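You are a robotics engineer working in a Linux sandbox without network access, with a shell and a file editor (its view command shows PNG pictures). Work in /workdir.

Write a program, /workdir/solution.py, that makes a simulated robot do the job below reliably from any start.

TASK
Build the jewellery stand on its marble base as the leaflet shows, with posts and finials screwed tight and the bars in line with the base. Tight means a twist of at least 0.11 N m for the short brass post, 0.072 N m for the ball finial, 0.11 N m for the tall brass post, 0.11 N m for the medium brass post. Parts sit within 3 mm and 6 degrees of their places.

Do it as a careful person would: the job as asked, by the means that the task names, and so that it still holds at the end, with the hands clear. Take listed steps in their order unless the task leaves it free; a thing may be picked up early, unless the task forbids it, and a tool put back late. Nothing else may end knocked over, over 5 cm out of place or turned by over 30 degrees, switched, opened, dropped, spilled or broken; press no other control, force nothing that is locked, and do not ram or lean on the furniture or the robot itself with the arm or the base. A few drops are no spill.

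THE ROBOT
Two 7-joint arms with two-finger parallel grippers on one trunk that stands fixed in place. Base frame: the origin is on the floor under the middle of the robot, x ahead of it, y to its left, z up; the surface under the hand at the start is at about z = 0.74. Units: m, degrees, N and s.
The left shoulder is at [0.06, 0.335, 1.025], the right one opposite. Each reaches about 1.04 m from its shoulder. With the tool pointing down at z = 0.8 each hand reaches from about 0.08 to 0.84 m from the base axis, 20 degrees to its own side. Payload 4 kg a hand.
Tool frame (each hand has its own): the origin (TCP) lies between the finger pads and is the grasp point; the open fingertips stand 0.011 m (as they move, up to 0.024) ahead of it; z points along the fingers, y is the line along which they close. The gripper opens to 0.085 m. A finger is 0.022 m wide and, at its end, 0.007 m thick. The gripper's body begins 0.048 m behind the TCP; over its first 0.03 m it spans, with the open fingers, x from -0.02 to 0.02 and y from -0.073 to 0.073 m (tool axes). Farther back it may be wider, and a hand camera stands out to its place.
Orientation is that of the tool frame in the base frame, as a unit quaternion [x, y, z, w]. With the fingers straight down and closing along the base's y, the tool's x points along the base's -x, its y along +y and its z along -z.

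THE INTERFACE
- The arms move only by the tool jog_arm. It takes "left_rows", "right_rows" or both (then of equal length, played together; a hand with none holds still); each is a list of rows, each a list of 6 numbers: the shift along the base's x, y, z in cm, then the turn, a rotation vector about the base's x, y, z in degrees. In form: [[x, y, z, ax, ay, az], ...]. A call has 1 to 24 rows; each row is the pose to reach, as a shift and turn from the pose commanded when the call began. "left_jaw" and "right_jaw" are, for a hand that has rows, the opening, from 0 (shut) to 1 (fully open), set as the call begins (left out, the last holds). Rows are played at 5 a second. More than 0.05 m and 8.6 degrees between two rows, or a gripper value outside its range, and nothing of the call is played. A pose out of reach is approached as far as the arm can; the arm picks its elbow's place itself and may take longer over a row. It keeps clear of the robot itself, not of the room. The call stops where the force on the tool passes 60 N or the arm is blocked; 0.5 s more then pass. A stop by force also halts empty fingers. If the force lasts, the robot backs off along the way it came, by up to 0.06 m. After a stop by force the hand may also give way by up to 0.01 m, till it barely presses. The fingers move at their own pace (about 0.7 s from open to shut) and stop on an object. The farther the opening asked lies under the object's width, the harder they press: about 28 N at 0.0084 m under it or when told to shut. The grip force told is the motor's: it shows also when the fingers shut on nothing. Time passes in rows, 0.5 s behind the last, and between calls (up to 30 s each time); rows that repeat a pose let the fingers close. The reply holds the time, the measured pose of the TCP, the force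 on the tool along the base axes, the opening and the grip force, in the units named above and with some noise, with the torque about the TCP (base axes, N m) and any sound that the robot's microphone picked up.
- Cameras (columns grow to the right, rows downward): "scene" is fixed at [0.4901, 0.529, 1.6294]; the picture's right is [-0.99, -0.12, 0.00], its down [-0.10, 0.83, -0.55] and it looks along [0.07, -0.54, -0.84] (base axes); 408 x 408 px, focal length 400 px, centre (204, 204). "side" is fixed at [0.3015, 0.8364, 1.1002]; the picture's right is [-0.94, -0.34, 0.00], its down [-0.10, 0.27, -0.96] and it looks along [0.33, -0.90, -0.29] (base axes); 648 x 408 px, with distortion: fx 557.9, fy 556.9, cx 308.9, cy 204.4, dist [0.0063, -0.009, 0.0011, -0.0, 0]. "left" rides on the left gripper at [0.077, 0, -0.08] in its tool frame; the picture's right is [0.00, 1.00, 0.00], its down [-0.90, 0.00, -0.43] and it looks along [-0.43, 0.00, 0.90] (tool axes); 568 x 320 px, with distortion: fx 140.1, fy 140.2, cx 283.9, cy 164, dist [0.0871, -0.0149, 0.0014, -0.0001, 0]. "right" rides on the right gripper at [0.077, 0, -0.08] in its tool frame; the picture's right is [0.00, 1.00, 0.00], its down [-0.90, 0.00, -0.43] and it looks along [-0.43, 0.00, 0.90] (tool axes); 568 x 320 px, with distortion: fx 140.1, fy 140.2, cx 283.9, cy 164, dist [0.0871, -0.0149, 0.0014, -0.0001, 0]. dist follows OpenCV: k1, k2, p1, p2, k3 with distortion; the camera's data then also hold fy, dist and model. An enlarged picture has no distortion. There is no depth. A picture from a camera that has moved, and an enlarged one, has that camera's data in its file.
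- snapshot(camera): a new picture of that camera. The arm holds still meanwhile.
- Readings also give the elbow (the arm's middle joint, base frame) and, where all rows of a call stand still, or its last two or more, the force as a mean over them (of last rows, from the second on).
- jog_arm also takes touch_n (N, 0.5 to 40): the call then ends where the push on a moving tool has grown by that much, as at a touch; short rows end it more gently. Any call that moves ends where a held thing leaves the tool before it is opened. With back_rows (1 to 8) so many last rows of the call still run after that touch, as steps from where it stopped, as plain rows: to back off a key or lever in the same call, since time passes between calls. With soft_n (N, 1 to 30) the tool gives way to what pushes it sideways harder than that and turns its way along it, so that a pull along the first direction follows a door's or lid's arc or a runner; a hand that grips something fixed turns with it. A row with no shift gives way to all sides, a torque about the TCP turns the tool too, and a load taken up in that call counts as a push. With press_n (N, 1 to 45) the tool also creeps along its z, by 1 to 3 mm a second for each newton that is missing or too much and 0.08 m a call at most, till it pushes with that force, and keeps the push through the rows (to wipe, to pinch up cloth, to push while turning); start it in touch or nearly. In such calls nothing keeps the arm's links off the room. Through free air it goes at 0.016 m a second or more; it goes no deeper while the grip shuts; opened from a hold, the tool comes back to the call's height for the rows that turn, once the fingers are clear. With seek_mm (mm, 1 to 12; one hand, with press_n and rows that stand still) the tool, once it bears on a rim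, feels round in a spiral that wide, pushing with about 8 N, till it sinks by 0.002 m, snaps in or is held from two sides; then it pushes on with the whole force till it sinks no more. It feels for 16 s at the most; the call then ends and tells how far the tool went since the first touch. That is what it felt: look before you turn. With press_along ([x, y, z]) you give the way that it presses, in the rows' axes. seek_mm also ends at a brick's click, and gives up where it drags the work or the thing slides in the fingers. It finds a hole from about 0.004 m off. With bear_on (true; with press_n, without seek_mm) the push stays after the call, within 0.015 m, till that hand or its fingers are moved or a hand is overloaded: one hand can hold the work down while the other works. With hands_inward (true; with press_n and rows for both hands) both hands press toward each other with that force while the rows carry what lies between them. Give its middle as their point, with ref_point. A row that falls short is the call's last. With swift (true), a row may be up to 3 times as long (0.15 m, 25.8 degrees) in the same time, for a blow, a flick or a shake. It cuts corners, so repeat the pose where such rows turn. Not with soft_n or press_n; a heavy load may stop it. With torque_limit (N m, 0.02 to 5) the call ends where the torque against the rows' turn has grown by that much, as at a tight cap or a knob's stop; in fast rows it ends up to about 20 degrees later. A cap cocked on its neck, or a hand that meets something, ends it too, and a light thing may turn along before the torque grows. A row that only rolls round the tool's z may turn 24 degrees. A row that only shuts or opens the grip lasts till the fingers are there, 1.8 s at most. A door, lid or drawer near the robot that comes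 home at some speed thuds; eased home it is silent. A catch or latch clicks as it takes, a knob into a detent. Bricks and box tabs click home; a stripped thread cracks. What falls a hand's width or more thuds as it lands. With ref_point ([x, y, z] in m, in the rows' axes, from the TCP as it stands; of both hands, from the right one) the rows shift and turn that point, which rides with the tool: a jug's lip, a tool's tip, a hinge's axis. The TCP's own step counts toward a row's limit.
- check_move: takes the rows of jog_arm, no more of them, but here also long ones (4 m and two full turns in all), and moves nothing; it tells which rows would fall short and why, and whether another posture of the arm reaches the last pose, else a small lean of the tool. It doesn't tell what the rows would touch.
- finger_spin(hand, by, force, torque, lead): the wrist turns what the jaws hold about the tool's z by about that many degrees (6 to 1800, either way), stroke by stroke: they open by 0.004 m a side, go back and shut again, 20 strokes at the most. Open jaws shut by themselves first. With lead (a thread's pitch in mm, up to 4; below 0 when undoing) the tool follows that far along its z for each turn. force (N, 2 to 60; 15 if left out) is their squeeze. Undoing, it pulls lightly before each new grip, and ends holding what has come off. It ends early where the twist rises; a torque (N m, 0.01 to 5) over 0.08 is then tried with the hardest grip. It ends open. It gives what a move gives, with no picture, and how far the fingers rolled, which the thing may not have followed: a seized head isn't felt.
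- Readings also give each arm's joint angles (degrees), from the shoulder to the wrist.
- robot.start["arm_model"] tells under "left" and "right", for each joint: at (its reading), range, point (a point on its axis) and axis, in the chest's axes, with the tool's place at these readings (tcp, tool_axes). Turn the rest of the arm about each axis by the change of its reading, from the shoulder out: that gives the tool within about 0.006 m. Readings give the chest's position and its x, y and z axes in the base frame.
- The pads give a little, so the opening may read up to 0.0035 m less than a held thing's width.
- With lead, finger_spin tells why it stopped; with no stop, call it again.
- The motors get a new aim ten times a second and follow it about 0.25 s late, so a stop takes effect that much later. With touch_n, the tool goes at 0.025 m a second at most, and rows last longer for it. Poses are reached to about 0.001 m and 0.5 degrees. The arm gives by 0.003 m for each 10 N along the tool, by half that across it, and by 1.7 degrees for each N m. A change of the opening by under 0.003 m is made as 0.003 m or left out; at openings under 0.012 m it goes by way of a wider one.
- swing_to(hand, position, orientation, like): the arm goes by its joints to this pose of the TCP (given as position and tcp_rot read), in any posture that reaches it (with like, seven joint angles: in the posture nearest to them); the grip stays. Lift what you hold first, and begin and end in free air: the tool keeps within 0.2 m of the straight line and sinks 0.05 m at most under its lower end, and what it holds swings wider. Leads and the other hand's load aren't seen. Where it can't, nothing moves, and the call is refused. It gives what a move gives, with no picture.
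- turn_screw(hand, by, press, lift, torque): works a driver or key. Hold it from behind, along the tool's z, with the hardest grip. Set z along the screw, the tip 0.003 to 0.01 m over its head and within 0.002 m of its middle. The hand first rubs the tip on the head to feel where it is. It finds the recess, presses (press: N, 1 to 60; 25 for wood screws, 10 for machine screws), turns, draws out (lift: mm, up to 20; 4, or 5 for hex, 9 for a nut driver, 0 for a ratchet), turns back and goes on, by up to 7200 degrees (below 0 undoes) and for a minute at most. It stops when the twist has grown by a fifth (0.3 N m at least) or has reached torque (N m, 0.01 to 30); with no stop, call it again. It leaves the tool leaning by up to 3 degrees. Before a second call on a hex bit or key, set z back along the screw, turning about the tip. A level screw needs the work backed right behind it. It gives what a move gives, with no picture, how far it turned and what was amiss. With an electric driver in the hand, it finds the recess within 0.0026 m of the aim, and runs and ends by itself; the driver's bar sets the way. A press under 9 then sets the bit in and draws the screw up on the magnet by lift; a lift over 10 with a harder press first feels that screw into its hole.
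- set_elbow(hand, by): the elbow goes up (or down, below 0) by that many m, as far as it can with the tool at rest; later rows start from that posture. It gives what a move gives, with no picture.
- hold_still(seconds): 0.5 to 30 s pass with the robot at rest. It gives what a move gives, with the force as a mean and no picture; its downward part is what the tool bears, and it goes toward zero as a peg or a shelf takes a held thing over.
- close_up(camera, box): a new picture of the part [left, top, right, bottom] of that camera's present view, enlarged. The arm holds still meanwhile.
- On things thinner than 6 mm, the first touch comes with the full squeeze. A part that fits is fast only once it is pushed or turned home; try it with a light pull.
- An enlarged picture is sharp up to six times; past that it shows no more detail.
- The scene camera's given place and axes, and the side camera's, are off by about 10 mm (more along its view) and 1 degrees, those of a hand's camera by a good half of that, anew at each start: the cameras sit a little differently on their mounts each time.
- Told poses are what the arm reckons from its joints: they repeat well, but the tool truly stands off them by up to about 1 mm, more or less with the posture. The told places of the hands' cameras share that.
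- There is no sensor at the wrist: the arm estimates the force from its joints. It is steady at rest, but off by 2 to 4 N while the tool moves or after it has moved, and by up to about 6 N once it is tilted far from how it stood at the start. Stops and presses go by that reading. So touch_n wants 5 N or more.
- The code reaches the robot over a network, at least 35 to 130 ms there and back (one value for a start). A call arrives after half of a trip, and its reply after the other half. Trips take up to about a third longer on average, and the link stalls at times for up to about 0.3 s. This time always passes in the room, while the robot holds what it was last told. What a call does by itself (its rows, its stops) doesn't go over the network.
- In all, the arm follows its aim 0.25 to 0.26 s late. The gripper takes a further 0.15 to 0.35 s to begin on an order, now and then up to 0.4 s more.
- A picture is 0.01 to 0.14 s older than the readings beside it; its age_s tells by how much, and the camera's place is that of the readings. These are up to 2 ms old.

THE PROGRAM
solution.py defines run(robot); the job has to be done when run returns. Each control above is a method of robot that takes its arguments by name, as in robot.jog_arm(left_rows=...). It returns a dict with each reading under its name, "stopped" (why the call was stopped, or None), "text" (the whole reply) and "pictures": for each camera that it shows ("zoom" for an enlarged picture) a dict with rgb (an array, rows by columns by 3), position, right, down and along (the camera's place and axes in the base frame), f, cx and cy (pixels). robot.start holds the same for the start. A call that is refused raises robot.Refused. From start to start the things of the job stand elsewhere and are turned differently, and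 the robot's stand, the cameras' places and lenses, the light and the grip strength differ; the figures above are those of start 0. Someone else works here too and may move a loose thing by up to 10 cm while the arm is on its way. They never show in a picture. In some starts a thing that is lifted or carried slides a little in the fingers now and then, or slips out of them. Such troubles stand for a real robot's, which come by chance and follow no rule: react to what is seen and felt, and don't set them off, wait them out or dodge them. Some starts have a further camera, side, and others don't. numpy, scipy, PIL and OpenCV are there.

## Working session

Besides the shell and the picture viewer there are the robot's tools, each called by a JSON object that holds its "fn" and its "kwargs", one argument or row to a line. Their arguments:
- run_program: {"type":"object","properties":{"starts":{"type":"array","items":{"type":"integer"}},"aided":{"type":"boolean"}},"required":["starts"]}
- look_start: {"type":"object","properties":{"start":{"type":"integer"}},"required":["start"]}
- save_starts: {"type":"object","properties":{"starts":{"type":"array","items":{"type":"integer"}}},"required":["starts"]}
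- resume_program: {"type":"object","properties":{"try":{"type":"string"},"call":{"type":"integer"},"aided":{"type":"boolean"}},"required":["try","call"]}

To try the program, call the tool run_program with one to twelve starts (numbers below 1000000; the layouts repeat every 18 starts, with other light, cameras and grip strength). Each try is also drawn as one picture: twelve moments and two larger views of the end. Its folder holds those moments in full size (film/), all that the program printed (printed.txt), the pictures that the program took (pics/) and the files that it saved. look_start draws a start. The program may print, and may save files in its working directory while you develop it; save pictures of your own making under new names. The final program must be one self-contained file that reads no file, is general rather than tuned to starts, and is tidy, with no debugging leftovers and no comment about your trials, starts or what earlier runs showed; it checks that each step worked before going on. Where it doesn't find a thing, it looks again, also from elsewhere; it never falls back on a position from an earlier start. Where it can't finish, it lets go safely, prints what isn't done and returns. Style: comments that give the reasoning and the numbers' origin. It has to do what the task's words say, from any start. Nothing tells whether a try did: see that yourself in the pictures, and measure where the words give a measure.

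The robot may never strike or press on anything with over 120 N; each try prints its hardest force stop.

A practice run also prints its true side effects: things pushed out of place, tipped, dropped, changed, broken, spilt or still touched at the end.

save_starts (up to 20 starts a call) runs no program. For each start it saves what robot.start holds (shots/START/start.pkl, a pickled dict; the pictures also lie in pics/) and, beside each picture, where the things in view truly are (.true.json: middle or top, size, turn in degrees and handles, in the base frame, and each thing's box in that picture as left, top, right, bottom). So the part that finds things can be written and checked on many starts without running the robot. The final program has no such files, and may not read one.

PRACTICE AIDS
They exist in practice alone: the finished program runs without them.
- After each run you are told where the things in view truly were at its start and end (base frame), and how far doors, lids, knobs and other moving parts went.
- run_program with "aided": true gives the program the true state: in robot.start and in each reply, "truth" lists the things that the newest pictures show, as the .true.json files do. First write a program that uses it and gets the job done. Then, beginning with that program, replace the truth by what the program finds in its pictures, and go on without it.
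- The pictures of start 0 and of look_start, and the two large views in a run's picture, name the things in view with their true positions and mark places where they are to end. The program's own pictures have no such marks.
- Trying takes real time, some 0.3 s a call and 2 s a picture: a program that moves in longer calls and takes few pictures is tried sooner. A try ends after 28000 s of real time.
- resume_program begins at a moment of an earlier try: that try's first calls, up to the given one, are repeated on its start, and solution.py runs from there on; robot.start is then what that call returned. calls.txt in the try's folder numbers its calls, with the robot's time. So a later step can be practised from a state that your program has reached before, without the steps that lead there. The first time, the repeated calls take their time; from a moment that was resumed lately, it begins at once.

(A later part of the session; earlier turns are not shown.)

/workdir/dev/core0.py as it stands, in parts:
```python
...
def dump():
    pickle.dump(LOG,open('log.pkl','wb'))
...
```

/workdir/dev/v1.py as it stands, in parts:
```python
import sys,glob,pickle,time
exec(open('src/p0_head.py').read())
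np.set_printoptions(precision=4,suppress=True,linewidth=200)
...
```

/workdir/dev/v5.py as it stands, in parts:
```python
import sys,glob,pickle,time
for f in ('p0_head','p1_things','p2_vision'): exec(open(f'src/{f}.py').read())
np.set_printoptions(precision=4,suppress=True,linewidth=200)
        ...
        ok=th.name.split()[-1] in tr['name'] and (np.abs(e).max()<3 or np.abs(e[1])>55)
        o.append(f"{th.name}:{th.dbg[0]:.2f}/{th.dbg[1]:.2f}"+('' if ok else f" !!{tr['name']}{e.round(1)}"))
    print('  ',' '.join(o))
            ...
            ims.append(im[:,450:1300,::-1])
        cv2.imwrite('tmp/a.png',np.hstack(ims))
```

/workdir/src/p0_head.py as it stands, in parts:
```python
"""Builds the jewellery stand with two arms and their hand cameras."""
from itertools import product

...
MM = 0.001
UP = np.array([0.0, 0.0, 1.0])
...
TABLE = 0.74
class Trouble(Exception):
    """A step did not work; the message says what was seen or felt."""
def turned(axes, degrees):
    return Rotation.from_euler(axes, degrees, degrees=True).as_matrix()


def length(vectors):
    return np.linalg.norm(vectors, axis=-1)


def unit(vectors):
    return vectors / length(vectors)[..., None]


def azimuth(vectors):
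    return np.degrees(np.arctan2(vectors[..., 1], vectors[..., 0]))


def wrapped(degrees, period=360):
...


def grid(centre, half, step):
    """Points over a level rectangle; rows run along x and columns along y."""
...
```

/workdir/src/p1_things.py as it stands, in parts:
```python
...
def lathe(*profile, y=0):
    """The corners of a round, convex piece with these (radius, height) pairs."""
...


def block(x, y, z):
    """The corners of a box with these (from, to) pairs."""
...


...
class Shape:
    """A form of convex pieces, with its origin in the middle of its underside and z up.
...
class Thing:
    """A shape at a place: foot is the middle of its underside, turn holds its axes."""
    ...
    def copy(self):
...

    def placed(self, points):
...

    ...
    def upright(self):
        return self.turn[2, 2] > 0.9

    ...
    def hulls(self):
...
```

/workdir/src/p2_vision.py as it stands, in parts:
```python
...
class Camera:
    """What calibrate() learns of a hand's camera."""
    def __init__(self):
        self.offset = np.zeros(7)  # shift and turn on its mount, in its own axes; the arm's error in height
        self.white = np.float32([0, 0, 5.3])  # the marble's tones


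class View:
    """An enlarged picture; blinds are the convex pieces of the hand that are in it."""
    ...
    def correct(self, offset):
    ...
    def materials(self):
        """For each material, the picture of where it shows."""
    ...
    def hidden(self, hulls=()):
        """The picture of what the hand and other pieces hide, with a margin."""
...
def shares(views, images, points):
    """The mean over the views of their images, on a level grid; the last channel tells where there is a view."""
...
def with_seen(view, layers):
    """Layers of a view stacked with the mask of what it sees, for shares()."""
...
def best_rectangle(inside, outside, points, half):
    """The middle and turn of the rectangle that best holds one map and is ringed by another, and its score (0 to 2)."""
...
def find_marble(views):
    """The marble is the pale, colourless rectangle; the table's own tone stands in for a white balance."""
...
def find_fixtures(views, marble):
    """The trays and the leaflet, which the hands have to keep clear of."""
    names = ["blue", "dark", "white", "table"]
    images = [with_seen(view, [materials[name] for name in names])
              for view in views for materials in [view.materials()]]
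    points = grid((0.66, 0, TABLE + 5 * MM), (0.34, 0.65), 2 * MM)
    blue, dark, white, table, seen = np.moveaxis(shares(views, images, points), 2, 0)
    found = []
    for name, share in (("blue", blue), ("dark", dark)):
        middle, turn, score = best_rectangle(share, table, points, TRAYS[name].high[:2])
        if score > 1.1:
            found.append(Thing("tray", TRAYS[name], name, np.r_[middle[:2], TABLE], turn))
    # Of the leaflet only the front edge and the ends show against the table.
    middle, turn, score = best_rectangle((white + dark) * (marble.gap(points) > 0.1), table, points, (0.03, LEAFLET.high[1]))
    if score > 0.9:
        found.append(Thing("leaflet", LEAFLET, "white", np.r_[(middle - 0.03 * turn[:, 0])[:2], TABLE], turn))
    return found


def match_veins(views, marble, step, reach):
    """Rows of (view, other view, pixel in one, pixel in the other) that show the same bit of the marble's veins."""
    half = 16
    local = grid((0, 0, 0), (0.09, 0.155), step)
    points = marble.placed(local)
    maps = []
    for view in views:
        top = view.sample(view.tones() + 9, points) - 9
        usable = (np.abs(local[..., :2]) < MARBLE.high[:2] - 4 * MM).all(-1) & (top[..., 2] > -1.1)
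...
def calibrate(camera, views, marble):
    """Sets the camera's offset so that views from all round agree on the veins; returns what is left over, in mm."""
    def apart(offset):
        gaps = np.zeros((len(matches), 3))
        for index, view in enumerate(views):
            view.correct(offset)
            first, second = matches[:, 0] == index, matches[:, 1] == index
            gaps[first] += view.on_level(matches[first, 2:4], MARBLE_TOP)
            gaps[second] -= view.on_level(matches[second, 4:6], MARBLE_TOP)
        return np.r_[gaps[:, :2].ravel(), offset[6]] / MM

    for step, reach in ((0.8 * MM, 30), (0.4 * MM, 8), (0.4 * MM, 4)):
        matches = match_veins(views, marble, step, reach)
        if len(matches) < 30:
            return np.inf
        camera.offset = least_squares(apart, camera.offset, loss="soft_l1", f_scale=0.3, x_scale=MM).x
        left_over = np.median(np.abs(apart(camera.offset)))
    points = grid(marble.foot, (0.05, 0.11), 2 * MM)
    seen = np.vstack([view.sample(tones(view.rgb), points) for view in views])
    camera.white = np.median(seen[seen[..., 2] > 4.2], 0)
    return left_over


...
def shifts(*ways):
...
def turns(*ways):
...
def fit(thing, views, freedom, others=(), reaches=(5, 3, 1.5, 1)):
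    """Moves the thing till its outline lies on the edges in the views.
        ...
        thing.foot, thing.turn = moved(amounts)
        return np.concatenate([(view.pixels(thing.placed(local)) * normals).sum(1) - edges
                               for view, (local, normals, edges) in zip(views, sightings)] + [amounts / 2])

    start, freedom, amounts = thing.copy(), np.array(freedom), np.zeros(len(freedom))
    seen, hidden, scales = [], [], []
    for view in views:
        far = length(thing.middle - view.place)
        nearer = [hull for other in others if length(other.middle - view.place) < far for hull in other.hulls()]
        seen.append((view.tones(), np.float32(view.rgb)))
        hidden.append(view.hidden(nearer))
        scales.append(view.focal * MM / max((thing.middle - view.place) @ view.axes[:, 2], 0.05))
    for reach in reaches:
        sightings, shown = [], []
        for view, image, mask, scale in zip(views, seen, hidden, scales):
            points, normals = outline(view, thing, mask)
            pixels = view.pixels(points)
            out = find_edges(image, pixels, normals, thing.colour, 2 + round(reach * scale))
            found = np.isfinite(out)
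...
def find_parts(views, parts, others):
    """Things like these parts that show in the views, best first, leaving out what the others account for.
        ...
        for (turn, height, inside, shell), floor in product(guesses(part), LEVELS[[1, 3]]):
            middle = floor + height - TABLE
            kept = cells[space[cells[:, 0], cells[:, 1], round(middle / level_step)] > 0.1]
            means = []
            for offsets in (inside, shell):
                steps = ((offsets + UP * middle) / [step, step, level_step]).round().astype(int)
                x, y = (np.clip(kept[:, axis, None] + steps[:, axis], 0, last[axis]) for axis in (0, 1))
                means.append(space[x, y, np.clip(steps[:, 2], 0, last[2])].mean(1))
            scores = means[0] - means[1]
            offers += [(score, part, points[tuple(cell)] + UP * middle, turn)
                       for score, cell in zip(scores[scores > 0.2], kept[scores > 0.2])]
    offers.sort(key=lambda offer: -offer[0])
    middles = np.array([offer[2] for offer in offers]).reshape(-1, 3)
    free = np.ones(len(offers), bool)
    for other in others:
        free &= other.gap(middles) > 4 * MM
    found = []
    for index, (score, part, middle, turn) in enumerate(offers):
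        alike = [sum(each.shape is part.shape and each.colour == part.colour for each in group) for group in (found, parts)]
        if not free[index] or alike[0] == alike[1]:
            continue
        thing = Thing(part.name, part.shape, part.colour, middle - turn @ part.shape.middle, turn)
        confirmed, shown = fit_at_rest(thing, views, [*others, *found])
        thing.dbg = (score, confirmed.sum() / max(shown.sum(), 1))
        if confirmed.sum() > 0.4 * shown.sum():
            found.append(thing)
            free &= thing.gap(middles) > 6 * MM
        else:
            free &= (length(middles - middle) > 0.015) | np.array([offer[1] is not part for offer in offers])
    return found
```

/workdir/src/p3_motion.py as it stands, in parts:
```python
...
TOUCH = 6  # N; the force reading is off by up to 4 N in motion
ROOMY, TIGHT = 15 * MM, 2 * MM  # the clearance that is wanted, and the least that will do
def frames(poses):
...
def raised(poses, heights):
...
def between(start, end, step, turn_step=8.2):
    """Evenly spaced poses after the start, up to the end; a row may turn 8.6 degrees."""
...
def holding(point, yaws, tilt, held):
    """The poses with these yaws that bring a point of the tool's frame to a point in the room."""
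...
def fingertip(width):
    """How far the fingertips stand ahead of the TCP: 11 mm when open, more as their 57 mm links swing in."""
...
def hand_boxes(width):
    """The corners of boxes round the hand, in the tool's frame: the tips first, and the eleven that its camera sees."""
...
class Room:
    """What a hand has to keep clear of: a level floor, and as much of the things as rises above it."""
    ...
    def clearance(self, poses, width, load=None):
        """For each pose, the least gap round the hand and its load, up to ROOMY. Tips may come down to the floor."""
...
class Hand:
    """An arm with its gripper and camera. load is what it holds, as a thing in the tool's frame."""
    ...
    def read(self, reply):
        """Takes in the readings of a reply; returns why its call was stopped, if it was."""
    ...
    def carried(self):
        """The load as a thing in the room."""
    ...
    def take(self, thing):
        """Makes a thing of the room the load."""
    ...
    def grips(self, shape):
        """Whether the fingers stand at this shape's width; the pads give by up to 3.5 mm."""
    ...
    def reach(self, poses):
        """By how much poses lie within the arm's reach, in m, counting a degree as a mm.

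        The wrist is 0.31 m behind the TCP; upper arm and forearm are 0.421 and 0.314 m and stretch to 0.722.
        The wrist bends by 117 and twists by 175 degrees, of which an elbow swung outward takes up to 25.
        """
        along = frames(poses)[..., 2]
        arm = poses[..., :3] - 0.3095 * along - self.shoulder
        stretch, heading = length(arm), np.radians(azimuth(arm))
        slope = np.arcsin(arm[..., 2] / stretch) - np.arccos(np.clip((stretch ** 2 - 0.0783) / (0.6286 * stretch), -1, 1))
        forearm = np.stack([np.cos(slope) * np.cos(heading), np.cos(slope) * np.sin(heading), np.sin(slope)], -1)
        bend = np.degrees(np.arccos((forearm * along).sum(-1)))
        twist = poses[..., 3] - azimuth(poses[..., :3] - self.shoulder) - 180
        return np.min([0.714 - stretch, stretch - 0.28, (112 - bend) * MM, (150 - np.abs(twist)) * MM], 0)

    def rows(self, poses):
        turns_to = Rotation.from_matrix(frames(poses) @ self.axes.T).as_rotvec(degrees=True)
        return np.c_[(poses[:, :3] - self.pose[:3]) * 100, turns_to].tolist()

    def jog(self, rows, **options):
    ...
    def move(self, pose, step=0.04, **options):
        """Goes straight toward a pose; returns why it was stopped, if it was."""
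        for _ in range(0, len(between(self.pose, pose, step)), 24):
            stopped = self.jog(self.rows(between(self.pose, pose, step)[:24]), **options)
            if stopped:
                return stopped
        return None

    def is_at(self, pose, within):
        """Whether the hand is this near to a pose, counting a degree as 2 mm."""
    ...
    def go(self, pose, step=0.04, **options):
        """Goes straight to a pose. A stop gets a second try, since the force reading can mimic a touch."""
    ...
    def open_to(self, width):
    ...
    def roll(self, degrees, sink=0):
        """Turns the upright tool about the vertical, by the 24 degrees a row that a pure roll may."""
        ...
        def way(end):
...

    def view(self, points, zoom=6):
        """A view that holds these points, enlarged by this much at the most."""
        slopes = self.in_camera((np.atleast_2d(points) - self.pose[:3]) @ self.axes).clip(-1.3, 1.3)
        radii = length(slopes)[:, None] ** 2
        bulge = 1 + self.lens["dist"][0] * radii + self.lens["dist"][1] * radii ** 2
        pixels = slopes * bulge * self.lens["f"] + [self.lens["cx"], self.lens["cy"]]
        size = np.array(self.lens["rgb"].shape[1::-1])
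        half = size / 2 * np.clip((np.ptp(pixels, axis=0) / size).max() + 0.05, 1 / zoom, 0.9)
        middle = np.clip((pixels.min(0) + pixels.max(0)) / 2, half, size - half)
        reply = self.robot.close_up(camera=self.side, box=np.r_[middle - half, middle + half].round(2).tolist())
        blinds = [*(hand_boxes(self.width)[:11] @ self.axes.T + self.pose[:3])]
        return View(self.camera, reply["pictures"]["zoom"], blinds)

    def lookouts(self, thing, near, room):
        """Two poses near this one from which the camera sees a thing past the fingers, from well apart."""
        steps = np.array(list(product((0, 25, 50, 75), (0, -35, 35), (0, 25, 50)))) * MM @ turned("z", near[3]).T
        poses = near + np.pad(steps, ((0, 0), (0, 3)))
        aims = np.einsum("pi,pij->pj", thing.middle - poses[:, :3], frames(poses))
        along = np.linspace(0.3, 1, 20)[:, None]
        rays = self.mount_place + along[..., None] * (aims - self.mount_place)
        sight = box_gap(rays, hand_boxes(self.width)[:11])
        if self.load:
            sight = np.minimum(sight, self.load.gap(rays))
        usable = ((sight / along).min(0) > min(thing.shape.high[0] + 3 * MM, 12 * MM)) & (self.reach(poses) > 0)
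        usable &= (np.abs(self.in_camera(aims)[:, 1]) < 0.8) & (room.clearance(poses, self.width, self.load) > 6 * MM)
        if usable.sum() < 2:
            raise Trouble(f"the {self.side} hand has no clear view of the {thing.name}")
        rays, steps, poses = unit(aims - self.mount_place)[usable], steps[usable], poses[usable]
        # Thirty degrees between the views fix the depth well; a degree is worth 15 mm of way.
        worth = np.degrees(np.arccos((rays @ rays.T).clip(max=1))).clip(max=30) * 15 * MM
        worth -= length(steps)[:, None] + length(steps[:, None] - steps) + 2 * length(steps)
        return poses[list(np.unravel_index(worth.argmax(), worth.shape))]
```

```bash
cd /workdir && python - <<'EOF'
s=open('src/p3_motion.py').read()
old=s[s.index('        along = frames(poses)[..., 2]\n'):s.index('    def rows(self, poses):')]
new='''        across, along = frames(poses)[..., 1], frames(poses)[..., 2]
        arm = poses[..., :3] - 0.3095 * along - self.shoulder
        stretch, heading = length(arm), np.radians(azimuth(arm))
        slope = np.arcsin(arm[..., 2] / stretch) - np.arccos(np.clip((stretch ** 2 - 0.0783) / (0.6286 * stretch), -1, 1))
        forearm = np.stack([np.cos(slope) * np.cos(heading), np.cos(slope) * np.sin(heading), np.sin(slope)], -1)
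        hinge = np.cross(forearm, along)
        bend = np.degrees(np.arccos((forearm * along).sum(-1)))
        twist = np.degrees(np.arctan2((np.cross(hinge, across) * along).sum(-1), -(hinge * across).sum(-1)))
        rough = poses[..., 3] - azimuth(poses[..., :3] - self.shoulder) - 180
        angles = [112 - bend, bend - 25, 150 - np.abs(rough + wrapped(twist - rough))]  # a straight wrist would flip
        return np.min([0.714 - stretch, stretch - 0.28, np.min(angles, 0) * MM], 0)

'''
s=s.replace(old,new)
s=s.replace('''        for _ in range(0, len(between(self.pose, pose, step)), 24):
            stopped = self.jog(self.rows(between(self.pose, pose, step)[:24]), **options)
''','''        for _ in range(0, len(between(self.pose, pose, step)), 21):  # so that a call turns by under 180 degrees
            stopped = self.jog(self.rows(between(self.pose, pose, step)[:21]), **options)
''')
s=s.replace('''        blinds = [*(hand_boxes(self.width)[:11] @ self.axes.T + self.pose[:3])]
        return View(self.camera, reply["pictures"]["zoom"], blinds)
''','''        blinds = [*(hand_boxes(self.width)[:11] @ self.axes.T + self.pose[:3])]
        return View(self.camera, reply["pictures"]["zoom"], blinds + (self.carried().hulls() if past_load and self.load else []))
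''').replace("def view(self, points, zoom=6):","def view(self, points, zoom=6, past_load=True):")
s=s.replace("product((0, 25, 50, 75), (0, -35, 35), (0, 25, 50))","product((0, 25, 50, 75), (0, -35, 35), (0, 25, 50))")
s=s.replace('''        if usable.sum() < 2:
''','''        usable &= unit(rays[-1] - rays[0]) @ (self.axes[2] * 0 + frames(near)[2]) > -0.966  # from straight above, a post merges with its collar
        if usable.sum() < 2:
''').replace("(self.axes[2] * 0 + frames(near)[2])","frames(near)[2]")
open('src/p3_motion.py','w').write(s)

s=open('src/p2_vision.py').read()
s=s.replace('''        nearer = [hull for other in others if length(other.middle - view.place) < far for hull in other.hulls()]
''','''        # No edge is to be expected behind a nearer thing, or before one of the same colour.
        masks = [hull for other in others if length(other.middle - view.place) < far or other.colour == thing.colour
                 for hull in other.hulls()]
''').replace("hidden.append(view.hidden(nearer))","hidden.append(view.hidden(masks))")
s=s.replace('''            scores = means[0] - means[1]
''','''            scores = (means[0] - means[1]) * (1 if turn[2, 2] > 0.9 else 0.8)  # of its many turns one always fits by chance
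''')
s=s.replace('''        thing.dbg = (score, confirmed.sum() / max(shown.sum(), 1))
''','')
s=s.replace("for index, (score, part, middle, turn) in enumerate(offers):","for index, (_, part, middle, turn) in enumerate(offers):")
old=s[s.index("    # Of the leaflet only"):s.index("def match_veins")]
new='''    # Of the leaflet, which stands behind the rest, the front edge and the ends show against the table.
    behind = (points[..., 0] > marble.foot[0] + 0.1) * seen
    for tray in found:
        behind *= (np.abs((points - tray.foot) @ tray.turn)[..., :2] > tray.shape.high[:2] + 5 * MM).any(-1)
    middle, turn, score = best_rectangle((1 - table) * behind, table, points, (0.03, LEAFLET.high[1]))
    if score > 0.9:
        found.append(Thing("leaflet", LEAFLET, "white", np.r_[(middle - 0.03 * turn[:, 0])[:2], TABLE], turn))
        fit(found[-1], views, shifts([10 * MM, 0, 0], [0, 10 * MM, 0]) + turns(0.05 * UP), found[:-1], (15, 8, 4, 2))
    return found


'''
s=s.replace(old,new)
open('src/p2_vision.py','w').write(s)
EOF
cat > src/p4_job.py <<'EOF'
# ---------------------------------------------------------------------------------------------
# Gripping
# ---------------------------------------------------------------------------------------------

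PLAY = 10 * MM  # the fingers open by this much more than a part's width
FIRST_TURN = 45  # degrees by which a thread is started before the part is let go


def upright_tilt(axis):
    """The hand's tilt that stands a held part's axis, given in the tool's frame, upright."""
    return np.degrees(np.arctan2(axis[0], -axis[2]))


def hovering(pose, thing, width):
    """The pose, raised till the fingertips are well above the thing."""
    return raised(pose, max(thing.top + 0.017 - (hand_boxes(width)[0] @ frames(pose)[2]).min() - pose[2], 0.02))


class Grip:
    """A way to hold a part: the hand's tilt, and its yaw against the part's axis if the part lies."""

    def __init__(self, part, tilt, flip=0):
        def drop(tilt):
            """How far the pad's lowest corner, 11 mm from its middle line, is below the point of contact."""
            return self.bite * np.cos(np.radians(tilt)) + 11 * MM * abs(np.sin(np.radians(tilt)))

        self.part, self.tilt, self.flip, shape = part, tilt, flip, part.shape
        self.bite, self.last_tilt, self.slack = shape.bite, tilt, 0
        if not part.upright:
            self.bite -= max(drop(tilt) + 1.5 * MM - shape.width / 2, 0) / np.cos(np.radians(tilt))
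            needed = upright_tilt(part.turn[:, 2] @ frames(self.poses_at(np.zeros(3), self.yaws()[0], np.zeros(3))))
            # A squat part rights itself from a few degrees, which spares the hand as much of its tilt.
            self.slack = np.sign(needed) * np.clip(abs(needed) - 40, 0, min(10, 20 * shape.width / shape.height))
            self.last_tilt = needed - self.slack
        self.height = max(shape.waist, shape.tips + drop(self.last_tilt))
        self.contact = UP * (fingertip(shape.width) - self.bite)

    def yaws(self):
        if not self.part.upright:
            return azimuth(self.part.turn[:, 2]) + self.flip + np.array([-360, 0, 360])
        return yaws_for(self.part)

    def poses_at(self, point, yaws, contact):
        return holding(point, yaws, self.tilt, contact)

    def picking(self, yaws):
        return holding(self.part.placed(UP * self.height), yaws, self.tilt, self.contact)

    def placing(self, seat, yaws):
        return holding(seat.placed(UP * self.height), yaws, self.last_tilt, self.contact)


def yaws_for(thing):
    """The yaws with which an upright thing can be held: a bar across its width, a round thing any way."""
    return wrapped(thing.yaw, 180) + np.arange(-90, 451, 180) if thing.shape is BAR else np.arange(-90, 451, 15)


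def room_for(hand, poses, room, width, lifts=(0, 0.02, 0.045)):
    """For each pose, the clearance on the way down to it; below zero where the arm does not reach."""
    gaps = np.full(len(poses), -1.0)
    within = (hand.reach(raised(poses[:, None], np.array(lifts))) > 0).all(1)
    if within.any():
        gaps[within] = np.min([room.clearance(raised(poses[within], lift), width) for lift in lifts], 0)
    return gaps


# ---------------------------------------------------------------------------------------------
# The job
# ---------------------------------------------------------------------------------------------

class Job:
    def __init__(self, robot):
        self.robot, self.hands = robot, [Hand(robot, side) for side in ("left", "right")]
        self.collars, self.bars, self.finials = (
            [Thing(name, shape, colour) for _ in STUDS]
            for name, shape, colour in (("collar", COLLAR, "brass"), ("bar", BAR, "walnut"), ("finial", FINIAL, "brass")))
        self.posts = [Thing(f"{size} post", shape, "brass") for size, shape in POSTS.items()]
        self.cones = [Thing(f"{colour} cone", CONE, colour) for colour in ("pink", "teal", "cream")]  # as the leaflet shows
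        self.pot, self.lid = Thing("pot", POT, "pink"), Thing("lid", LID, "pink")
        self.parts = [*self.collars, *self.posts, *self.bars, *self.finials, *self.cones, self.pot, self.lid]
        self.studs, self.pegs = ([Thing(name, shape, "brass") for _ in STUDS] for name, shape in (("stud", STUD), ("peg", PEG)))
        self.ring, self.marble = Thing("ring", RING, "brass"), Thing("marble", MARBLE, "white")
        self.fixtures, self.mounted, self.held = [], [], None

    def things(self, *but):
        """What is known to stand in the room."""
        known = [self.marble, *self.fixtures, *self.studs, *self.pegs, self.ring, *self.parts]
        return [thing for thing in known if thing.foot is not None and thing not in (self.held, *but)]

    def travel(self, hand, goal):
        """Takes a hand to a pose, once the other one has made way."""
        room = Room(self.things())
        for other in self.hands:
            if other is not hand and not other.is_at(other.parking, 0.01):
                other.travel(other.parking, room)
        hand.travel(goal, room)

    # --- Looking

    def overview(self, again):
        """Views of the table from above the tallest post, in two rows; looking again, from other places too."""
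        rows = [(0.63, 12, 0.72), (0.5, 20, 0.62)] + [(0.42, 0, 0.46)] * again  # the hand's x and tilt, and the x looked at
        views = []
        for hand in self.hands:
            sides = np.array([0.45, 0.27, 0.09]) + 0.05 * again * np.array([2, 1, -1])
            for index, (x, tilt, aim) in enumerate(rows):
                for y in hand.sign * sides[::-1 if index % 2 else 1]:
                    self.travel(hand, np.array([x, y, 1.0, 180, tilt, 0]))
                    views.append(hand.view([aim, y, TABLE], 1.8))
        return views

    def calibrate(self, hand):
        """Finds how the hand's camera sits, from views of the marble with the wrist at all of its turns."""
        aim = self.marble.foot + 0.05 * unit((hand.shoulder - self.marble.foot) * [1, 1, 0])
        views = []
        for twist, height, tilt in zip(range(45, 316, 45), (20, 18, 24, 20, 24, 18, 22), (-15, 0, 0, 20, 0, 0, 0)):
            sight = np.array([-0.3, 0, 1]) * height / 100  # a line of sight that passes the fingers
            self.travel(hand, holding(aim, azimuth(aim - hand.shoulder) + twist, tilt, hand.mount_place + sight))
            views.append(hand.view(aim, 3))
        if calibrate(hand.camera, views, self.marble) > 0.6:
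            raise Trouble(f"the {hand.side} camera's views of the marble do not agree")

    def place_marble(self, views):
        """Finds the marble, and moves what it bears along with it."""
        found = find_marble(views)
        if not found:
            raise Trouble("the marble base is not to be seen")
        fit(found, views, shifts([4 * MM, 0, 0], [0, 4 * MM, 0]) + turns(0.03 * UP), self.mounted)
        for part in self.mounted:
            turn = found.turn @ self.marble.turn.T
            part.foot, part.turn = found.foot + turn @ (part.foot - self.marble.foot), turn @ part.turn
        self.marble.foot, self.marble.turn = found.foot, found.turn
        for pin, place in zip([*self.studs, *self.pegs, self.ring], [*STUDS, *PEGS, RING_PLACE]):
            pin.foot = found.placed(place)

    def place_parts(self, views):
        """Finds the loose parts. Of like parts, each is taken to be the one nearest to where it last was."""
        lost = [part for part in self.parts if part not in self.mounted]
        found = find_parts(views, lost, [*self.studs, *self.pegs, self.ring, *self.mounted])
        # The kit lies in order: brass from left to right, and the bars from near to far.
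        found.sort(key=lambda thing: thing.foot[0] if thing.shape is BAR else -thing.foot[1])
        pairs = [(part, thing) for part, thing in product(lost, found) if (part.shape, part.colour) == (thing.shape, thing.colour)]
        for part, thing in sorted(pairs, key=lambda pair: 1 if pair[0].foot is None else length(pair[0].foot - pair[1].foot)):
            if part in lost and thing in found:
                part.foot, part.turn = thing.foot, thing.turn
                lost.remove(part)
                found.remove(thing)
        if lost:
            raise Trouble("not to be seen: " + ", ".join(part.name for part in lost))

    def survey(self):
        """Finds everything anew; what is missed is looked for again from other places."""
        views = []
        for again in (False, True):
            views += self.overview(again)
            try:
                for hand in self.hands[::-1]:
                    if not hand.camera.calibrated:
                        self.place_marble(views)
                        self.calibrate(hand)
                        for view in views:
                            view.correct(view.camera.offset)
                self.place_marble(views)
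                self.fixtures = find_fixtures(views, self.marble)
                return self.place_parts(views)
            except Trouble:
                if again:
                    raise

    def look_at(self, hand, thing, near, *but):
        """Refines a thing's place from two close views near a pose, where the arm has the error that it will work with."""
        views = []
        for pose in hand.lookouts(thing, near, Room(self.things())):
            self.travel(hand, pose)
            views.append(hand.view(thing.placed(thing.shape.cloud)))
        freedom = shifts([4 * MM, 0, 0], [0, 4 * MM, 0], 1.5 * MM * UP)
        if thing.shape is BAR or not thing.upright:
            freedom += turns(0.2 * UP)
        seen = thing.copy()
        confirmed, shown = fit(seen, views, freedom, self.things(thing, self.marble, *but))
        if (confirmed < 0.4 * shown).any() or confirmed.sum() < 30:
            raise Trouble(f"the {thing.name} is not where it was expected")
        thing.foot, thing.turn = seen.foot, seen.turn

    def look_at_load(self, hand):
        """Where the load seems to be in the tool's frame. Flat pads let it slide and pivot only in their plane."""
        seen = hand.carried()
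        view = hand.view(seen.placed(seen.shape.cloud), past_load=False)
        x, y, z = hand.axes.T
        confirmed, shown = fit(seen, [view], shifts(2 * MM * x, 0.5 * MM * y, 2 * MM * z) + turns(0.05 * y), self.things(self.marble))
        return (seen.foot - hand.pose[:3]) @ hand.axes, hand.axes.T @ seen.turn

    # --- Handling

    def plan(self, part, seat):
        """The hand, the grip, and the yaws at the part and at its seat that leave the most room."""
        rooms = [Room(self.things(part), floor) for floor in (min(part.bottom, MARBLE_TOP), min(seat.foot[2], MARBLE_TOP))]
        ways = product(range(-30, 31, 6), [0]) if part.upright else product(range(-42, 63, 4), (0, 180))
        width, best = part.shape.width + PLAY, (-np.inf,)
        for grip, hand in product(sorted((Grip(part, *way) for way in ways), key=lambda grip: abs(grip.tilt)), self.hands):
            # Room counts first; a degree of tilt is worth 0.2 mm of it, and the far hand 2 mm.
            cost = (0.2 * abs(grip.tilt) * part.upright + 2 * (hand.sign * (part.foot - self.marble.foot)[1] < 0)) * MM
            if grip.bite < 3.5 * MM or abs(grip.last_tilt) > 85 or best[0] >= ROOMY - cost:
                continue
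            here, there = grip.yaws(), yaws_for(seat)
            picking = room_for(hand, grip.picking(here), rooms[0], width)
            placing = room_for(hand, grip.placing(seat, there), rooms[1], width) if picking.max() > TIGHT else 0 * there
            if part.shape.thread:
                placing = np.min([np.roll(placing, shift) for shift in range(FIRST_TURN // 15 + 1)], 0)
            gaps = np.minimum(picking[:, None], placing)
            turning = np.abs(here[:, None] - there) + np.abs(here[:, None] - hand.pose[3]) / 2
            worth = np.where(gaps > TIGHT, gaps + 0.1 * (picking[:, None] + placing - 2 * ROOMY) - cost - turning * 0.005 * MM, -np.inf)
            pick, place = np.unravel_index(worth.argmax(), worth.shape)
            best = max(best, (worth.max(), hand, grip, here[pick], there[place]), key=lambda plan: plan[0])
        return best[1:]

    def fetch(self, part, seat):
        """Picks a part up so that it can be set down at the seat; returns the hand, the grip and the yaw for that."""
        width = part.shape.width + PLAY
        for _ in range(3):
            plan, before = self.plan(part, seat), part.copy()
            if not plan:
                raise Trouble(f"no hand can take the {part.name} to its place")
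            hand, grip, yaw, last_yaw = plan
            self.travel(hand, hand.pose)
            hand.open_to(width)
            self.look_at(hand, part, hovering(grip.picking(yaw), part, width))
            if length(part.foot - before.foot) < 6 * MM:
                break
        pose = grip.picking(min(grip.yaws(), key=lambda each: abs(each - yaw)))
        self.travel(hand, hovering(pose, part, width))
        hand.go(raised(pose, 4 * MM), touch_n=TOUCH)
        hand.go(pose)
        hand.open_to(0)
        if not hand.grips(part.shape):
            raise Trouble(f"the fingers did not meet the {part.name}")
        self.held = part
        hand.take(part)
        # The fingers have drawn the part to their middle.
        hand.load.foot = hand.load.foot - [0, hand.load.placed(UP * grip.height)[1], 0]
        hand.first_seen = self.look_at_load(hand)
        hand.go(raised(pose, 0.03), 0.015)
        return hand, grip, last_yaw

    def lower(self, hand, seat, yaw, slack=0):
        """The pose that has the load at a seat."""
        return holding(seat.foot, yaw, upright_tilt(hand.load.turn[:, 2]) - slack, hand.load.foot)

    def let_go(self, hand):
        """Opens the fingers and lifts them clear of the part."""
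        part, left = self.held, hand.carried()
        part.foot, part.turn = left.foot, turned("z", left.yaw)
        self.held = hand.load = None
        hand.open_to(part.shape.width + PLAY)
        hand.go(hovering(hand.pose, part, hand.width), 0.02)

    def set_down(self, hand, spot, yaw, slack=0):
        """Stands the load on a level place."""
        pose, part = self.lower(hand, spot, yaw, slack), self.held
        self.travel(hand, raised(pose, 0.03))
        hand.move(raised(pose, -3 * MM), touch_n=TOUCH)
        self.let_go(hand)
        part.foot = spot.foot

    def free_spots(self, part):
        """Places on the table before the marble, where both hands reach, the freest first."""
        points = grid(self.marble.foot * [1, 1, 0] + [-0.14, 0, TABLE], (0.02, 0.15), 0.02).reshape(-1, 3)
        free = np.min([thing.gap(points + 5 * MM * UP) for thing in self.things(part)], 0).clip(max=0.08)
        order = np.argsort(0.1 * length(points - part.foot) - free)
        return [Thing(part.name, part.shape, part.colour, points[index], self.marble.turn) for index in order if free[index] > 0.04]

    def set_aside(self, part):
        """Stands a part on a free spot, from where it can be gripped anew."""
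        spot = next((spot for spot in self.free_spots(part)[::6] if self.plan(part, spot)), None)
        if not spot:
            raise Trouble(f"no hand can take the {part.name} from where it is")
        hand, grip, yaw = self.fetch(part, spot)
        self.set_down(hand, spot, yaw, grip.slack)

    def thread_holds(self, hand, seat, yaw):
        """Starts the load's thread and tries it with a light pull."""
        start = hand.carried()
        hand.jog(hand.rows(self.lower(hand, start, yaw - np.linspace(0, FIRST_TURN, 7)[1:])))
        level = hand.pose.copy()
        hand.move(raised(level, 4 * MM), touch_n=TOUCH)
        holds = hand.pose[2] - level[2] < 2 * MM
        if holds:
            hand.move(level)
        return holds

    def insert(self, hand, onto, rise, yaw):
        """Lowers the load onto a pin or into a ring, by sight and then by feel. Returns whether it belongs there."""
        part, caught = self.held, self.held.shape.thread * MM
        for attempt in range(4):
            seat = self.seat(part, onto, rise)
            entry = max(thing.top for thing in self.things(self.marble) if length((thing.foot - seat.foot)[:2]) < 0.01) - seat.foot[2]
            self.look_at(hand, onto, raised(self.lower(hand, seat, yaw), entry + 0.015), *self.posts)
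            seat = self.seat(part, onto, rise)
            self.travel(hand, raised(self.lower(hand, seat, yaw), entry + 0.015))
            self.look_at_load(hand)
            hand.go(raised(self.lower(hand, seat, yaw), entry + 5 * MM))
            for _ in range(2):
                stopped = hand.move(raised(self.lower(hand, seat, yaw), caught - 3.5 * MM), touch_n=TOUCH)
                short = hand.carried().foot[2] - seat.foot[2] - caught
                if short < 2 * MM or not stopped:
                    break
            if short > 2 * MM and attempt:
                hand.jog([[0] * 6] * 3, press_n=10, seek_mm=5, press_along=[0, 0, -1])
                short = hand.carried().foot[2] - seat.foot[2] - caught
            if short < 2 * MM and (not caught or short > -2 * MM and self.thread_holds(hand, seat, yaw)):
                return True
            hand.go(raised(hand.pose, entry + 0.015 - caught - short), 0.02)
            if short < -2 * MM:
                return False
        raise Trouble(f"the {part.name} does not go onto the {onto.name}")

    def seat(self, part, onto, rise):
        """The part as it is to sit on another thing."""
        return Thing(part.name, part.shape, part.colour, onto.foot + UP * rise, self.marble.turn)

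    def sits(self, part, onto, rise):
        """Whether the part, as last seen, is within 2 mm of its seat, or of where its thread starts."""
        off = part.foot - self.seat(part, onto, rise).foot
        return part.upright and length(off[:2]) < 2 * MM and -2 * MM < off[2] < (2 + part.shape.thread) * MM

    def mount(self, part, onto, rise=0):
        """Brings a part to its seat. Returns False, with the part back where it was, if its thread does not take there."""
        if not part.upright or not self.plan(part, self.seat(part, onto, rise)):
            self.set_aside(part)
        hand, _, yaw = self.fetch(part, self.seat(part, onto, rise))
        home, first_yaw = part.copy(), hand.pose[3]
        if not self.insert(hand, onto, rise, yaw):
            self.set_down(hand, home, first_yaw)
            return False
        self.let_go(hand)
        self.look_at(hand, part, hand.pose)
        if not self.sits(part, onto, rise):
            raise Trouble(f"the {part.name} does not sit on the {onto.name}")
        self.mounted.append(part)
        return True

    # --- Screwing

    def stroke_for(self, part):
        """The hand that can turn a mounted part by the longest strokes, and the yaws between which it can."""
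        room, yaws, found = Room(self.things(part), MARBLE_TOP), np.arange(-90, 451, 5), []
        for hand in self.hands:
            poses = Grip(part, 0).picking(yaws)
            free = room_for(hand, poses, room, part.shape.width + PLAY, (-part.shape.thread * MM, 0.02)) > 6 * MM
            for arc in ndimage.find_objects(ndimage.label(free)[0]):
                ends = yaws[arc][[-1, 0]]
                found.append((ends[0] - ends[1] + 30 * (not hand.is_at(hand.parking, 0.01)), hand, *ends))
        if not found or max(found, key=lambda arc: arc[0])[0] < 90:
            raise Trouble(f"no hand has room to turn the {part.name}")
        return max(found, key=lambda arc: arc[0])[1:]

    def straddle(self, hand, part, yaw):
        """Sets the open fingers round a mounted part, on its axis."""
        width, grip = part.shape.width + PLAY, Grip(part, 0)
        self.travel(hand, hand.pose)
        hand.open_to(width)
        self.look_at(hand, part, hovering(grip.picking(yaw), part, width))
        pose = grip.picking(yaw)
        self.travel(hand, hovering(pose, part, width))
        hand.go(raised(pose, 4 * MM), touch_n=TOUCH)
        hand.go(pose)
        return pose

    def is_tight(self, hand, torques, **options):
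        """Twists what the fingers straddle; true once it resists with one of these torques."""
        start = hand.pose.copy()
        for torque in torques:
            stopped = hand.read(self.robot.finger_spin(hand=hand.side, by=40, lead=1.0, torque=torque, **options))
            hand.go(start)
            if stopped and "torque asked" in stopped:
                return True
        return False

    def screw(self, part, seat, torques, **options):
        """Turns a part down its thread in strokes, as far as it is still above its seat, and proves it tight."""
        hand, first, last = self.stroke_for(part)
        pose = self.straddle(hand, part, first)
        degrees = 360 * part.shape.thread
        for _ in range(4):
            strokes = int(np.ceil(degrees / (first - last)))
            for _ in range(strokes):
                hand.open_to(0)
                if not hand.grips(part.shape):
                    raise Trouble(f"the fingers did not meet the {part.name}")
                sink = min(degrees / strokes / 360 * MM, max(pose[2] - Grip(seat, 0).picking(first)[2], 0))
                hand.roll(-degrees / strokes, sink)
                hand.open_to(part.shape.width + PLAY)
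                hand.roll(max(first - hand.pose[3] - 8, 1))
                pose = raised(pose, -sink)
                hand.go(pose)
            if self.is_tight(hand, torques, **options):
                part.foot = np.r_[part.foot[:2], seat.foot[2]]
                return hand.go(hovering(pose, part, hand.width), 0.02)
            degrees = 270
        raise Trouble(f"the {part.name} does not come tight")

    def skew(self, bar):
        return wrapped(bar.yaw - self.marble.yaw, 180)

    def square(self, bar, lead):
        """Pinches a bar beside its finial, so that the pads turn it in line with the marble, or ahead of that by a lead."""
        width, room, found = 0.07, Room(self.things(bar), MARBLE_TOP), []
        for hand, side in product(self.hands, (-1, 1)):
            aim = Thing(bar.name, BAR, bar.colour, bar.foot, turned("z", self.marble.yaw + lead))
            aim.foot = aim.placed(np.array([0, side * 26 * MM, 0]))
            poses = Grip(aim, 0).picking(yaws_for(aim))
            found += zip(room_for(hand, poses, room, width) + 3 * MM * (not hand.is_at(hand.parking, 0.01)), [hand] * len(poses), poses)
        gap, hand, pose = max(found, key=lambda way: way[0])
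        if gap < TIGHT:
            raise Trouble("no hand has room to turn the bar")
        self.travel(hand, hand.pose)
        hand.open_to(width)
        self.travel(hand, raised(pose, 0.06))
        hand.go(pose, touch_n=TOUCH)
        hand.open_to(BAR.width - 2 * MM)
        hand.open_to(BAR.width + PLAY)
        bar.turn = aim.turn
        hand.go(raised(pose, 0.06), 0.02)

    # --- The leaflet's steps

    def fit_post(self, post, collar):
        if post not in self.mounted and not self.mount(post, collar, COLLAR.height):
            raise Trouble(f"the thread of the {post.name} does not take")
        # 0.11 N m is asked for; on the smooth shaft the pads slip at about 0.15.
        self.screw(post, self.seat(post, collar, COLLAR.height), (0.135, 0.118))

    def fit_bar(self, bar, post):
        self.mount(bar, post, post.shape.height - BAR.high[2] - MM)

    def fit_finial(self, index):
        bar, post = self.bars[index], self.posts[index]
        end = Thing("post's end", SPIGOT_END, "brass", post.foot + UP * (post.shape.height - SPIGOT_END.height))
        # A finial whose thread does not take on this post is put back, and the next one is tried.
        for other in range(index, len(self.finials)):
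            self.finials[index], self.finials[other] = self.finials[other], self.finials[index]
            if self.finials[index] in self.mounted or self.mount(self.finials[index], end):
                break
        else:
            raise Trouble(f"no finial's thread takes on the {post.name}")
        finial = self.finials[index]
        # 0.072 N m is asked for; on the ball the pads slip at about 0.2.
        self.screw(finial, self.seat(finial, end, 0), (0.15, 0.1), force=60)
        lead = 0
        for _ in range(5):
            hand = next(hand for hand in self.hands if not hand.is_at(hand.parking, 0.01))
            self.look_at_bar(hand, bar)
            if abs(self.skew(bar)) < 3:
                return
            self.square(bar, lead)
            hand, first, _ = self.stroke_for(finial)
            pose = self.straddle(hand, finial, first)
            if not self.is_tight(hand, (0.15, 0.15, 0.1), force=60):
                raise Trouble(f"the finial on the {post.name} does not come tight")
            hand.go(hovering(pose, finial, hand.width), 0.02)
        raise Trouble(f"the bar on the {post.name} does not stay in line")

    def look_at_bar(self, hand, bar):
        """Finds how far a mounted bar has been turned on its post."""
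        views = []
        for pose in hand.lookouts(bar, hand.pose, Room(self.things())):
            self.travel(hand, pose)
            views.append(hand.view(bar.placed(lathe((55, 0), (55, 20)))))
        fits = []
        for yaw in range(-80, 90, 16):
            seen = Thing(bar.name, BAR, bar.colour, bar.foot, turned("z", self.marble.yaw + yaw))
            confirmed, shown = fit(seen, views, shifts([MM, 0, 0], [0, MM, 0], MM * UP) + turns(0.2 * UP), self.things(bar, self.marble))
            fits.append((confirmed.sum() / max(shown.sum(), 1), seen.turn))
        share, bar.turn = max(fits, key=lambda each: each[0])
        if share < 0.4:
            raise Trouble("the bar is not to be seen on its post")

    def stand_up(self):
        """Parts that lie are stood up first, while no post is in the way of a slanting hand."""
        for part in self.parts:
            if not part.upright:
                self.set_aside(part)

    def steps(self):
        sides = ("left", "middle", "right")
        yield "standing up the parts that lie", self.stand_up
        for side, collar, stud in zip(sides, self.collars, self.studs):
            yield f"the {side} collar", partial(self.mount, collar, stud)
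        # A lower post goes first, so that the hand's camera can sweep over it.
        for post, collar in sorted(zip(self.posts, self.collars), key=lambda pair: pair[0].shape.height):
            yield f"the {post.name}, tight", partial(self.fit_post, post, collar)
        for side, bar, post in zip(sides, self.bars, self.posts):
            yield f"the {side} bar", partial(self.fit_bar, bar, post)
        for index in np.argsort([post.shape.height for post in self.posts]):
            yield f"the {sides[index]} finial, tight and with its bar in line", partial(self.fit_finial, index)
        for cone, peg in zip(self.cones, self.pegs):
            yield f"the {cone.name}", partial(self.mount, cone, peg)
        yield "the pot", partial(self.mount, self.pot, self.ring)
        yield "the lid", partial(self.mount, self.lid, self.pot, POT.height - 6 * MM)

    def free_hands(self):
        """After a trouble: stands a load on a free spot, opens the fingers and lifts them."""
        for hand in self.hands:
            if hand.load:
                yaw = hand.pose[3]
                hand.move(raised(hand.pose, 0.01), touch_n=TOUCH)
                self.set_down(hand, self.free_spots(hand.carried())[0], yaw)
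            elif not hand.is_at(hand.parking, 0.01):
                if hand.width < 0.08:
                    hand.open_to(hand.width + PLAY)
                hand.move(raised(hand.pose, 0.04), 0.02)
        self.held = None

    def do(self, step):
        """Does a step; after a trouble it frees the hands, finds everything anew and tries again."""
        for tries_left in range(4, -1, -1):
            try:
                return step()
            except Trouble as trouble:
                if not tries_left:
                    raise
                print(f"{trouble}; looking again")
                self.free_hands()
                self.survey()

    def park(self):
        for hand in self.hands:
            self.travel(hand, hand.parking)


def run(robot):
    job = Job(robot)
    steps = [("finding the parts", None), *job.steps()]
    try:
        job.survey()
        steps.pop(0)
        while steps:
            job.do(steps[0][1])
            steps.pop(0)
        job.park()
        print("The stand is built.")
    except (Trouble, robot.Refused) as trouble:
        print(f"Stopped: {trouble}. Not done: {'; '.join(name for name, _ in steps)}.")
        job.free_hands()
        job.park()
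EOF
python - <<'EOF'
s=open('src/p0_head.py').read()
s=s.replace("from itertools import product","from functools import partial\nfrom itertools import product")
open('src/p0_head.py','w').write(s)
s=open('src/p2_vision.py').read()
s=s.replace('''        self.white = np.float32([0, 0, 5.3])  # the marble's tones
''','''        self.white = np.float32([0, 0, 5.3])  # the marble's tones
        self.calibrated = False
''')
s=s.replace('''    camera.white = np.median(seen[seen[..., 2] > 4.2], 0)
    return left_over''','''    camera.white = np.median(seen[seen[..., 2] > 4.2], 0)
    camera.calibrated = left_over < 0.6
    return left_over''')
open('src/p2_vision.py','w').write(s)
EOF
sed -i 's/{th.dbg\[0\]:.2f}\/{th.dbg\[1\]:.2f}/{"U" if th.upright else "LYING"}/; s/{"U" if th.upright else "LYING"}/{chr(85) if th.upright else chr(76)*3}/' dev/v5.py; time python dev/v5.py
```

```text
runs/019_start10/log.pkl [ 0.62  -0.094  0.76 ] -1.0 [np.float64(0.09), np.float64(0.13)] 5.3
[('tray', [0.662, 0.182], -9), ('tray', [0.666, -0.372], -1), ('leaflet', [0.498, 0.357], -25)] 7.5
17 24.0
   finial:U collar:U collar:U finial:U collar:U finial:U teal cone:U cream cone:U pink cone:U pot:U bar:U bar:U bar:U tall:U medium:U short:U lid:U
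runs/019_start19/log.pkl [0.566 0.01  0.76 ] -1.0 [np.float64(0.07), np.float64(0.16)] 5.7
[('tray', [0.598, 0.278], -4), ('tray', [0.62, -0.27], 1), ('leaflet', [0.771, 0.05], 4)] 9.8
17 26.4
   collar:U collar:U collar:U teal cone:U finial:U bar:U cream cone:U pot:U pink cone:U finial:U bar:U finial:U bar:U short:U medium:U tall:U lid:U
runs/019_start23/log.pkl [0.57  0.012 0.76 ] 2.0 [np.float64(0.11), np.float64(0.09)] 5.1
[('tray', [0.616, 0.292], -3), ('tray', [0.62, -0.27], 1), ('leaflet', [0.784, 0.01], 0)] 9.0
17 21.8
   collar:U collar:U collar:U finial:U finial:U finial:U cream cone:U teal cone:U bar:U pink cone:U pot:U bar:U bar:U tall:U short:U medium:U lid:U
runs/019_start27/log.pkl [0.62 0.06 0.76] -1.0 [np.float64(0.07), np.float64(0.11)] 4.9
[('tray', [0.652, 0.332], -6), ('tray', [0.668, -0.22], 1), ('leaflet', [0.442, -0.362], 0)] 9.1
17 23.6
   collar:U collar:U collar:U teal cone:U finial:U finial:U finial:U cream cone:U pink cone:U bar:U bar:U pot:U bar:U tall:U medium:U short:U lid:U
runs/019_start33/log.pkl [ 0.626 -0.086  0.76 ] 1.0 [np.float64(0.12), np.float64(0.19)] 4.7
[('tray', [0.668, 0.184], 1), ('tray', [0.658, -0.372], 0), ('leaflet', [0.519, 0.385], -31)] 8.3
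17 16.9
   collar:U collar:U collar:U cream cone:U finial:U finial:U finial:U teal cone:U pink cone:U bar:U bar:U pot:U bar:U medium:U short:U tall:U lid:U
runs/019_start38/log.pkl [0.572 0.008 0.76 ] 1.0 [np.float64(0.23), np.float64(0.11)] 4.1
[('tray', [0.616, 0.284], -1), ('tray', [0.62, -0.27], 1), ('leaflet', [0.786, 0.008], 0)] 6.2
17 16.6
   collar:U collar:U collar:U finial:U teal cone:U finial:U pink cone:U bar:U bar:U finial:U pot:U bar:U cream cone:LLL tall:U medium:U short:U lid:U
runs/019_start47/log.pkl [0.572 0.106 0.76 ] -1.0 [np.float64(0.08), np.float64(0.09)] 4.3
[('tray', [0.62, 0.394], -4), ('tray', [0.62, -0.17], 1), ('leaflet', [0.781, 0.161], 3)] 6.1
17 16.5
   collar:U collar:U collar:U teal cone:U bar:U pink cone:U pot:U bar:U cream cone:U bar:U finial:U finial:U finial:U medium:U tall:U !!tall brass post[ 1.8 -2.3  6.5] short:U lid:U
runs/019_start7/log.pkl [0.572 0.008 0.76 ] 1.0 [np.float64(0.21), np.float64(0.1)] 4.4
[('tray', [0.608, 0.282], -3), ('tray', [0.62, -0.27], 1), ('leaflet', [0.786, 0.009], 0)] 6.4
17 18.2
   finial:U collar:U finial:U collar:U finial:U collar:U pot:U bar:U bar:U bar:U pink cone:U cream cone:U teal cone:LLL medium:U short:U tall:U lid:U
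real	4m26.669s
user	5m4.166s
sys	0m19.862s
```

```bash
cd /workdir && cat > dev/v6.py <<'EOF'
import sys,glob,pickle,time,os
for f in ('p0_head','p1_things','p2_vision'): exec(open(f'src/{f}.py').read())
np.set_printoptions(precision=4,suppress=True,linewidth=200)
ims=[]
for f in sorted(glob.glob('runs/019_start*/log.pkl')):
    LOG=pickle.load(open(f,'rb'))[:-1]; cams=dict(left=Camera(),right=Camera())
    def views(tag,side=None): return [View(cams[e['side']],e['pic'],[block((-11,11),(s*42,s*58),(-30,11))@e['R'].T+e['p'] for s in (-1,1)]) for e in LOG if e['tag']==tag and side in (None,e['side'])]
    c=f.replace('log.pkl','cams.pkl')
    if not os.path.exists(c):
        marble=find_marble(views('survey'))
        for s in cams: calibrate(cams[s],views('calib',s),marble)
        pickle.dump({s:(cams[s].offset,cams[s].white) for s in cams},open(c,'wb'))
    for s,(o,w) in pickle.load(open(c,'rb')).items(): cams[s].offset,cams[s].white=o,w
    V=views('survey'); m=find_marble(V); print(f,m.foot[:2],round(m.yaw,1),end=' ')
    r=fit(m,V,shifts([4*MM,0,0],[0,4*MM,0])+turns(0.03*UP)); print(m.foot[:2],round(m.yaw,2),round(r[0].sum()/r[1].sum(),2),end=' ')
    PINS=Shape(*[p+q for s,qs in ((STUD,STUDS),(PEG,PEGS),(RING,[RING_PLACE])) for q in qs for p in s.pieces])
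    for side in cams:
        p=Thing('p',PINS,'brass',m.foot,m.turn); r=fit(p,views('calib',side),shifts([4*MM,0,0],[0,4*MM,0])+turns(0.03*UP)); print('|',p.foot[:2],round(p.yaw,2),round(r[0].sum()/r[1].sum(),2),end=' ')
    print()
    images=[with_seen(v,[mm[n] for n in ('dark','table','blue')]) for v in V for mm in [v.materials()]]
    ims.append((shares(V,images,grid((0.66,0,TABLE+5*MM),(0.26,0.6),3*MM))[::-1,::-1,:3]*255).clip(0,255).astype(np.uint8)[...,::-1])
cv2.imwrite('tmp/a.png',np.vstack([np.hstack(ims[i:i+2]) for i in range(0,8,2)]))
EOF
time python dev/v6.py
```

```text
runs/019_start10/log.pkl [ 0.622 -0.09 ] -1.0 [ 0.6252 -0.0914] -0.55 0.39 | [ 0.6236 -0.0897] 0.57 0.86 | [ 0.623  -0.0903] -0.63 0.84 
runs/019_start19/log.pkl [0.568 0.01 ] 1.0 [0.5656 0.0094] 0.13 0.38 | [0.5726 0.0099] 0.15 0.92 | [0.5718 0.011 ] 0.57 0.56 
runs/019_start23/log.pkl [0.568 0.01 ] -1.0 [0.5646 0.01  ] 0.1 0.47 | [0.5716 0.01  ] -0.25 0.95 | [0.5726 0.0107] 0.17 0.7 
runs/019_start27/log.pkl [0.622 0.06 ] 1.0 [0.6246 0.0598] -0.16 0.37 | [0.6237 0.0605] 0.23 0.73 | [0.6227 0.0602] 0.21 0.89 
runs/019_start33/log.pkl [ 0.618 -0.092] -1.0 [ 0.6153 -0.0912] 0.07 0.38 | [ 0.6217 -0.0906] -0.38 0.92 | [ 0.6238 -0.0902] -0.19 0.77 
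runs/019_start38/log.pkl [0.57 0.01] 1.0 [0.5742 0.0095] 0.08 0.45 | [0.5723 0.0091] 0.21 0.85 | [0.5734 0.01  ] -0.01 0.92 
runs/019_start47/log.pkl [0.568 0.11 ] -1.0 [0.5652 0.1098] -0.17 0.5 | [0.573  0.1097] -0.45 0.9 | [0.5736 0.1099] 0.29 0.83 
runs/019_start7/log.pkl [0.57 0.01] 1.0 [0.5721 0.0097] 0.61 0.33 | [0.573  0.0103] 0.09 0.92 | [0.573 0.01 ] 0.34 0.88 
real	1m11.356s
user	1m13.854s
sys	0m0.615s
```

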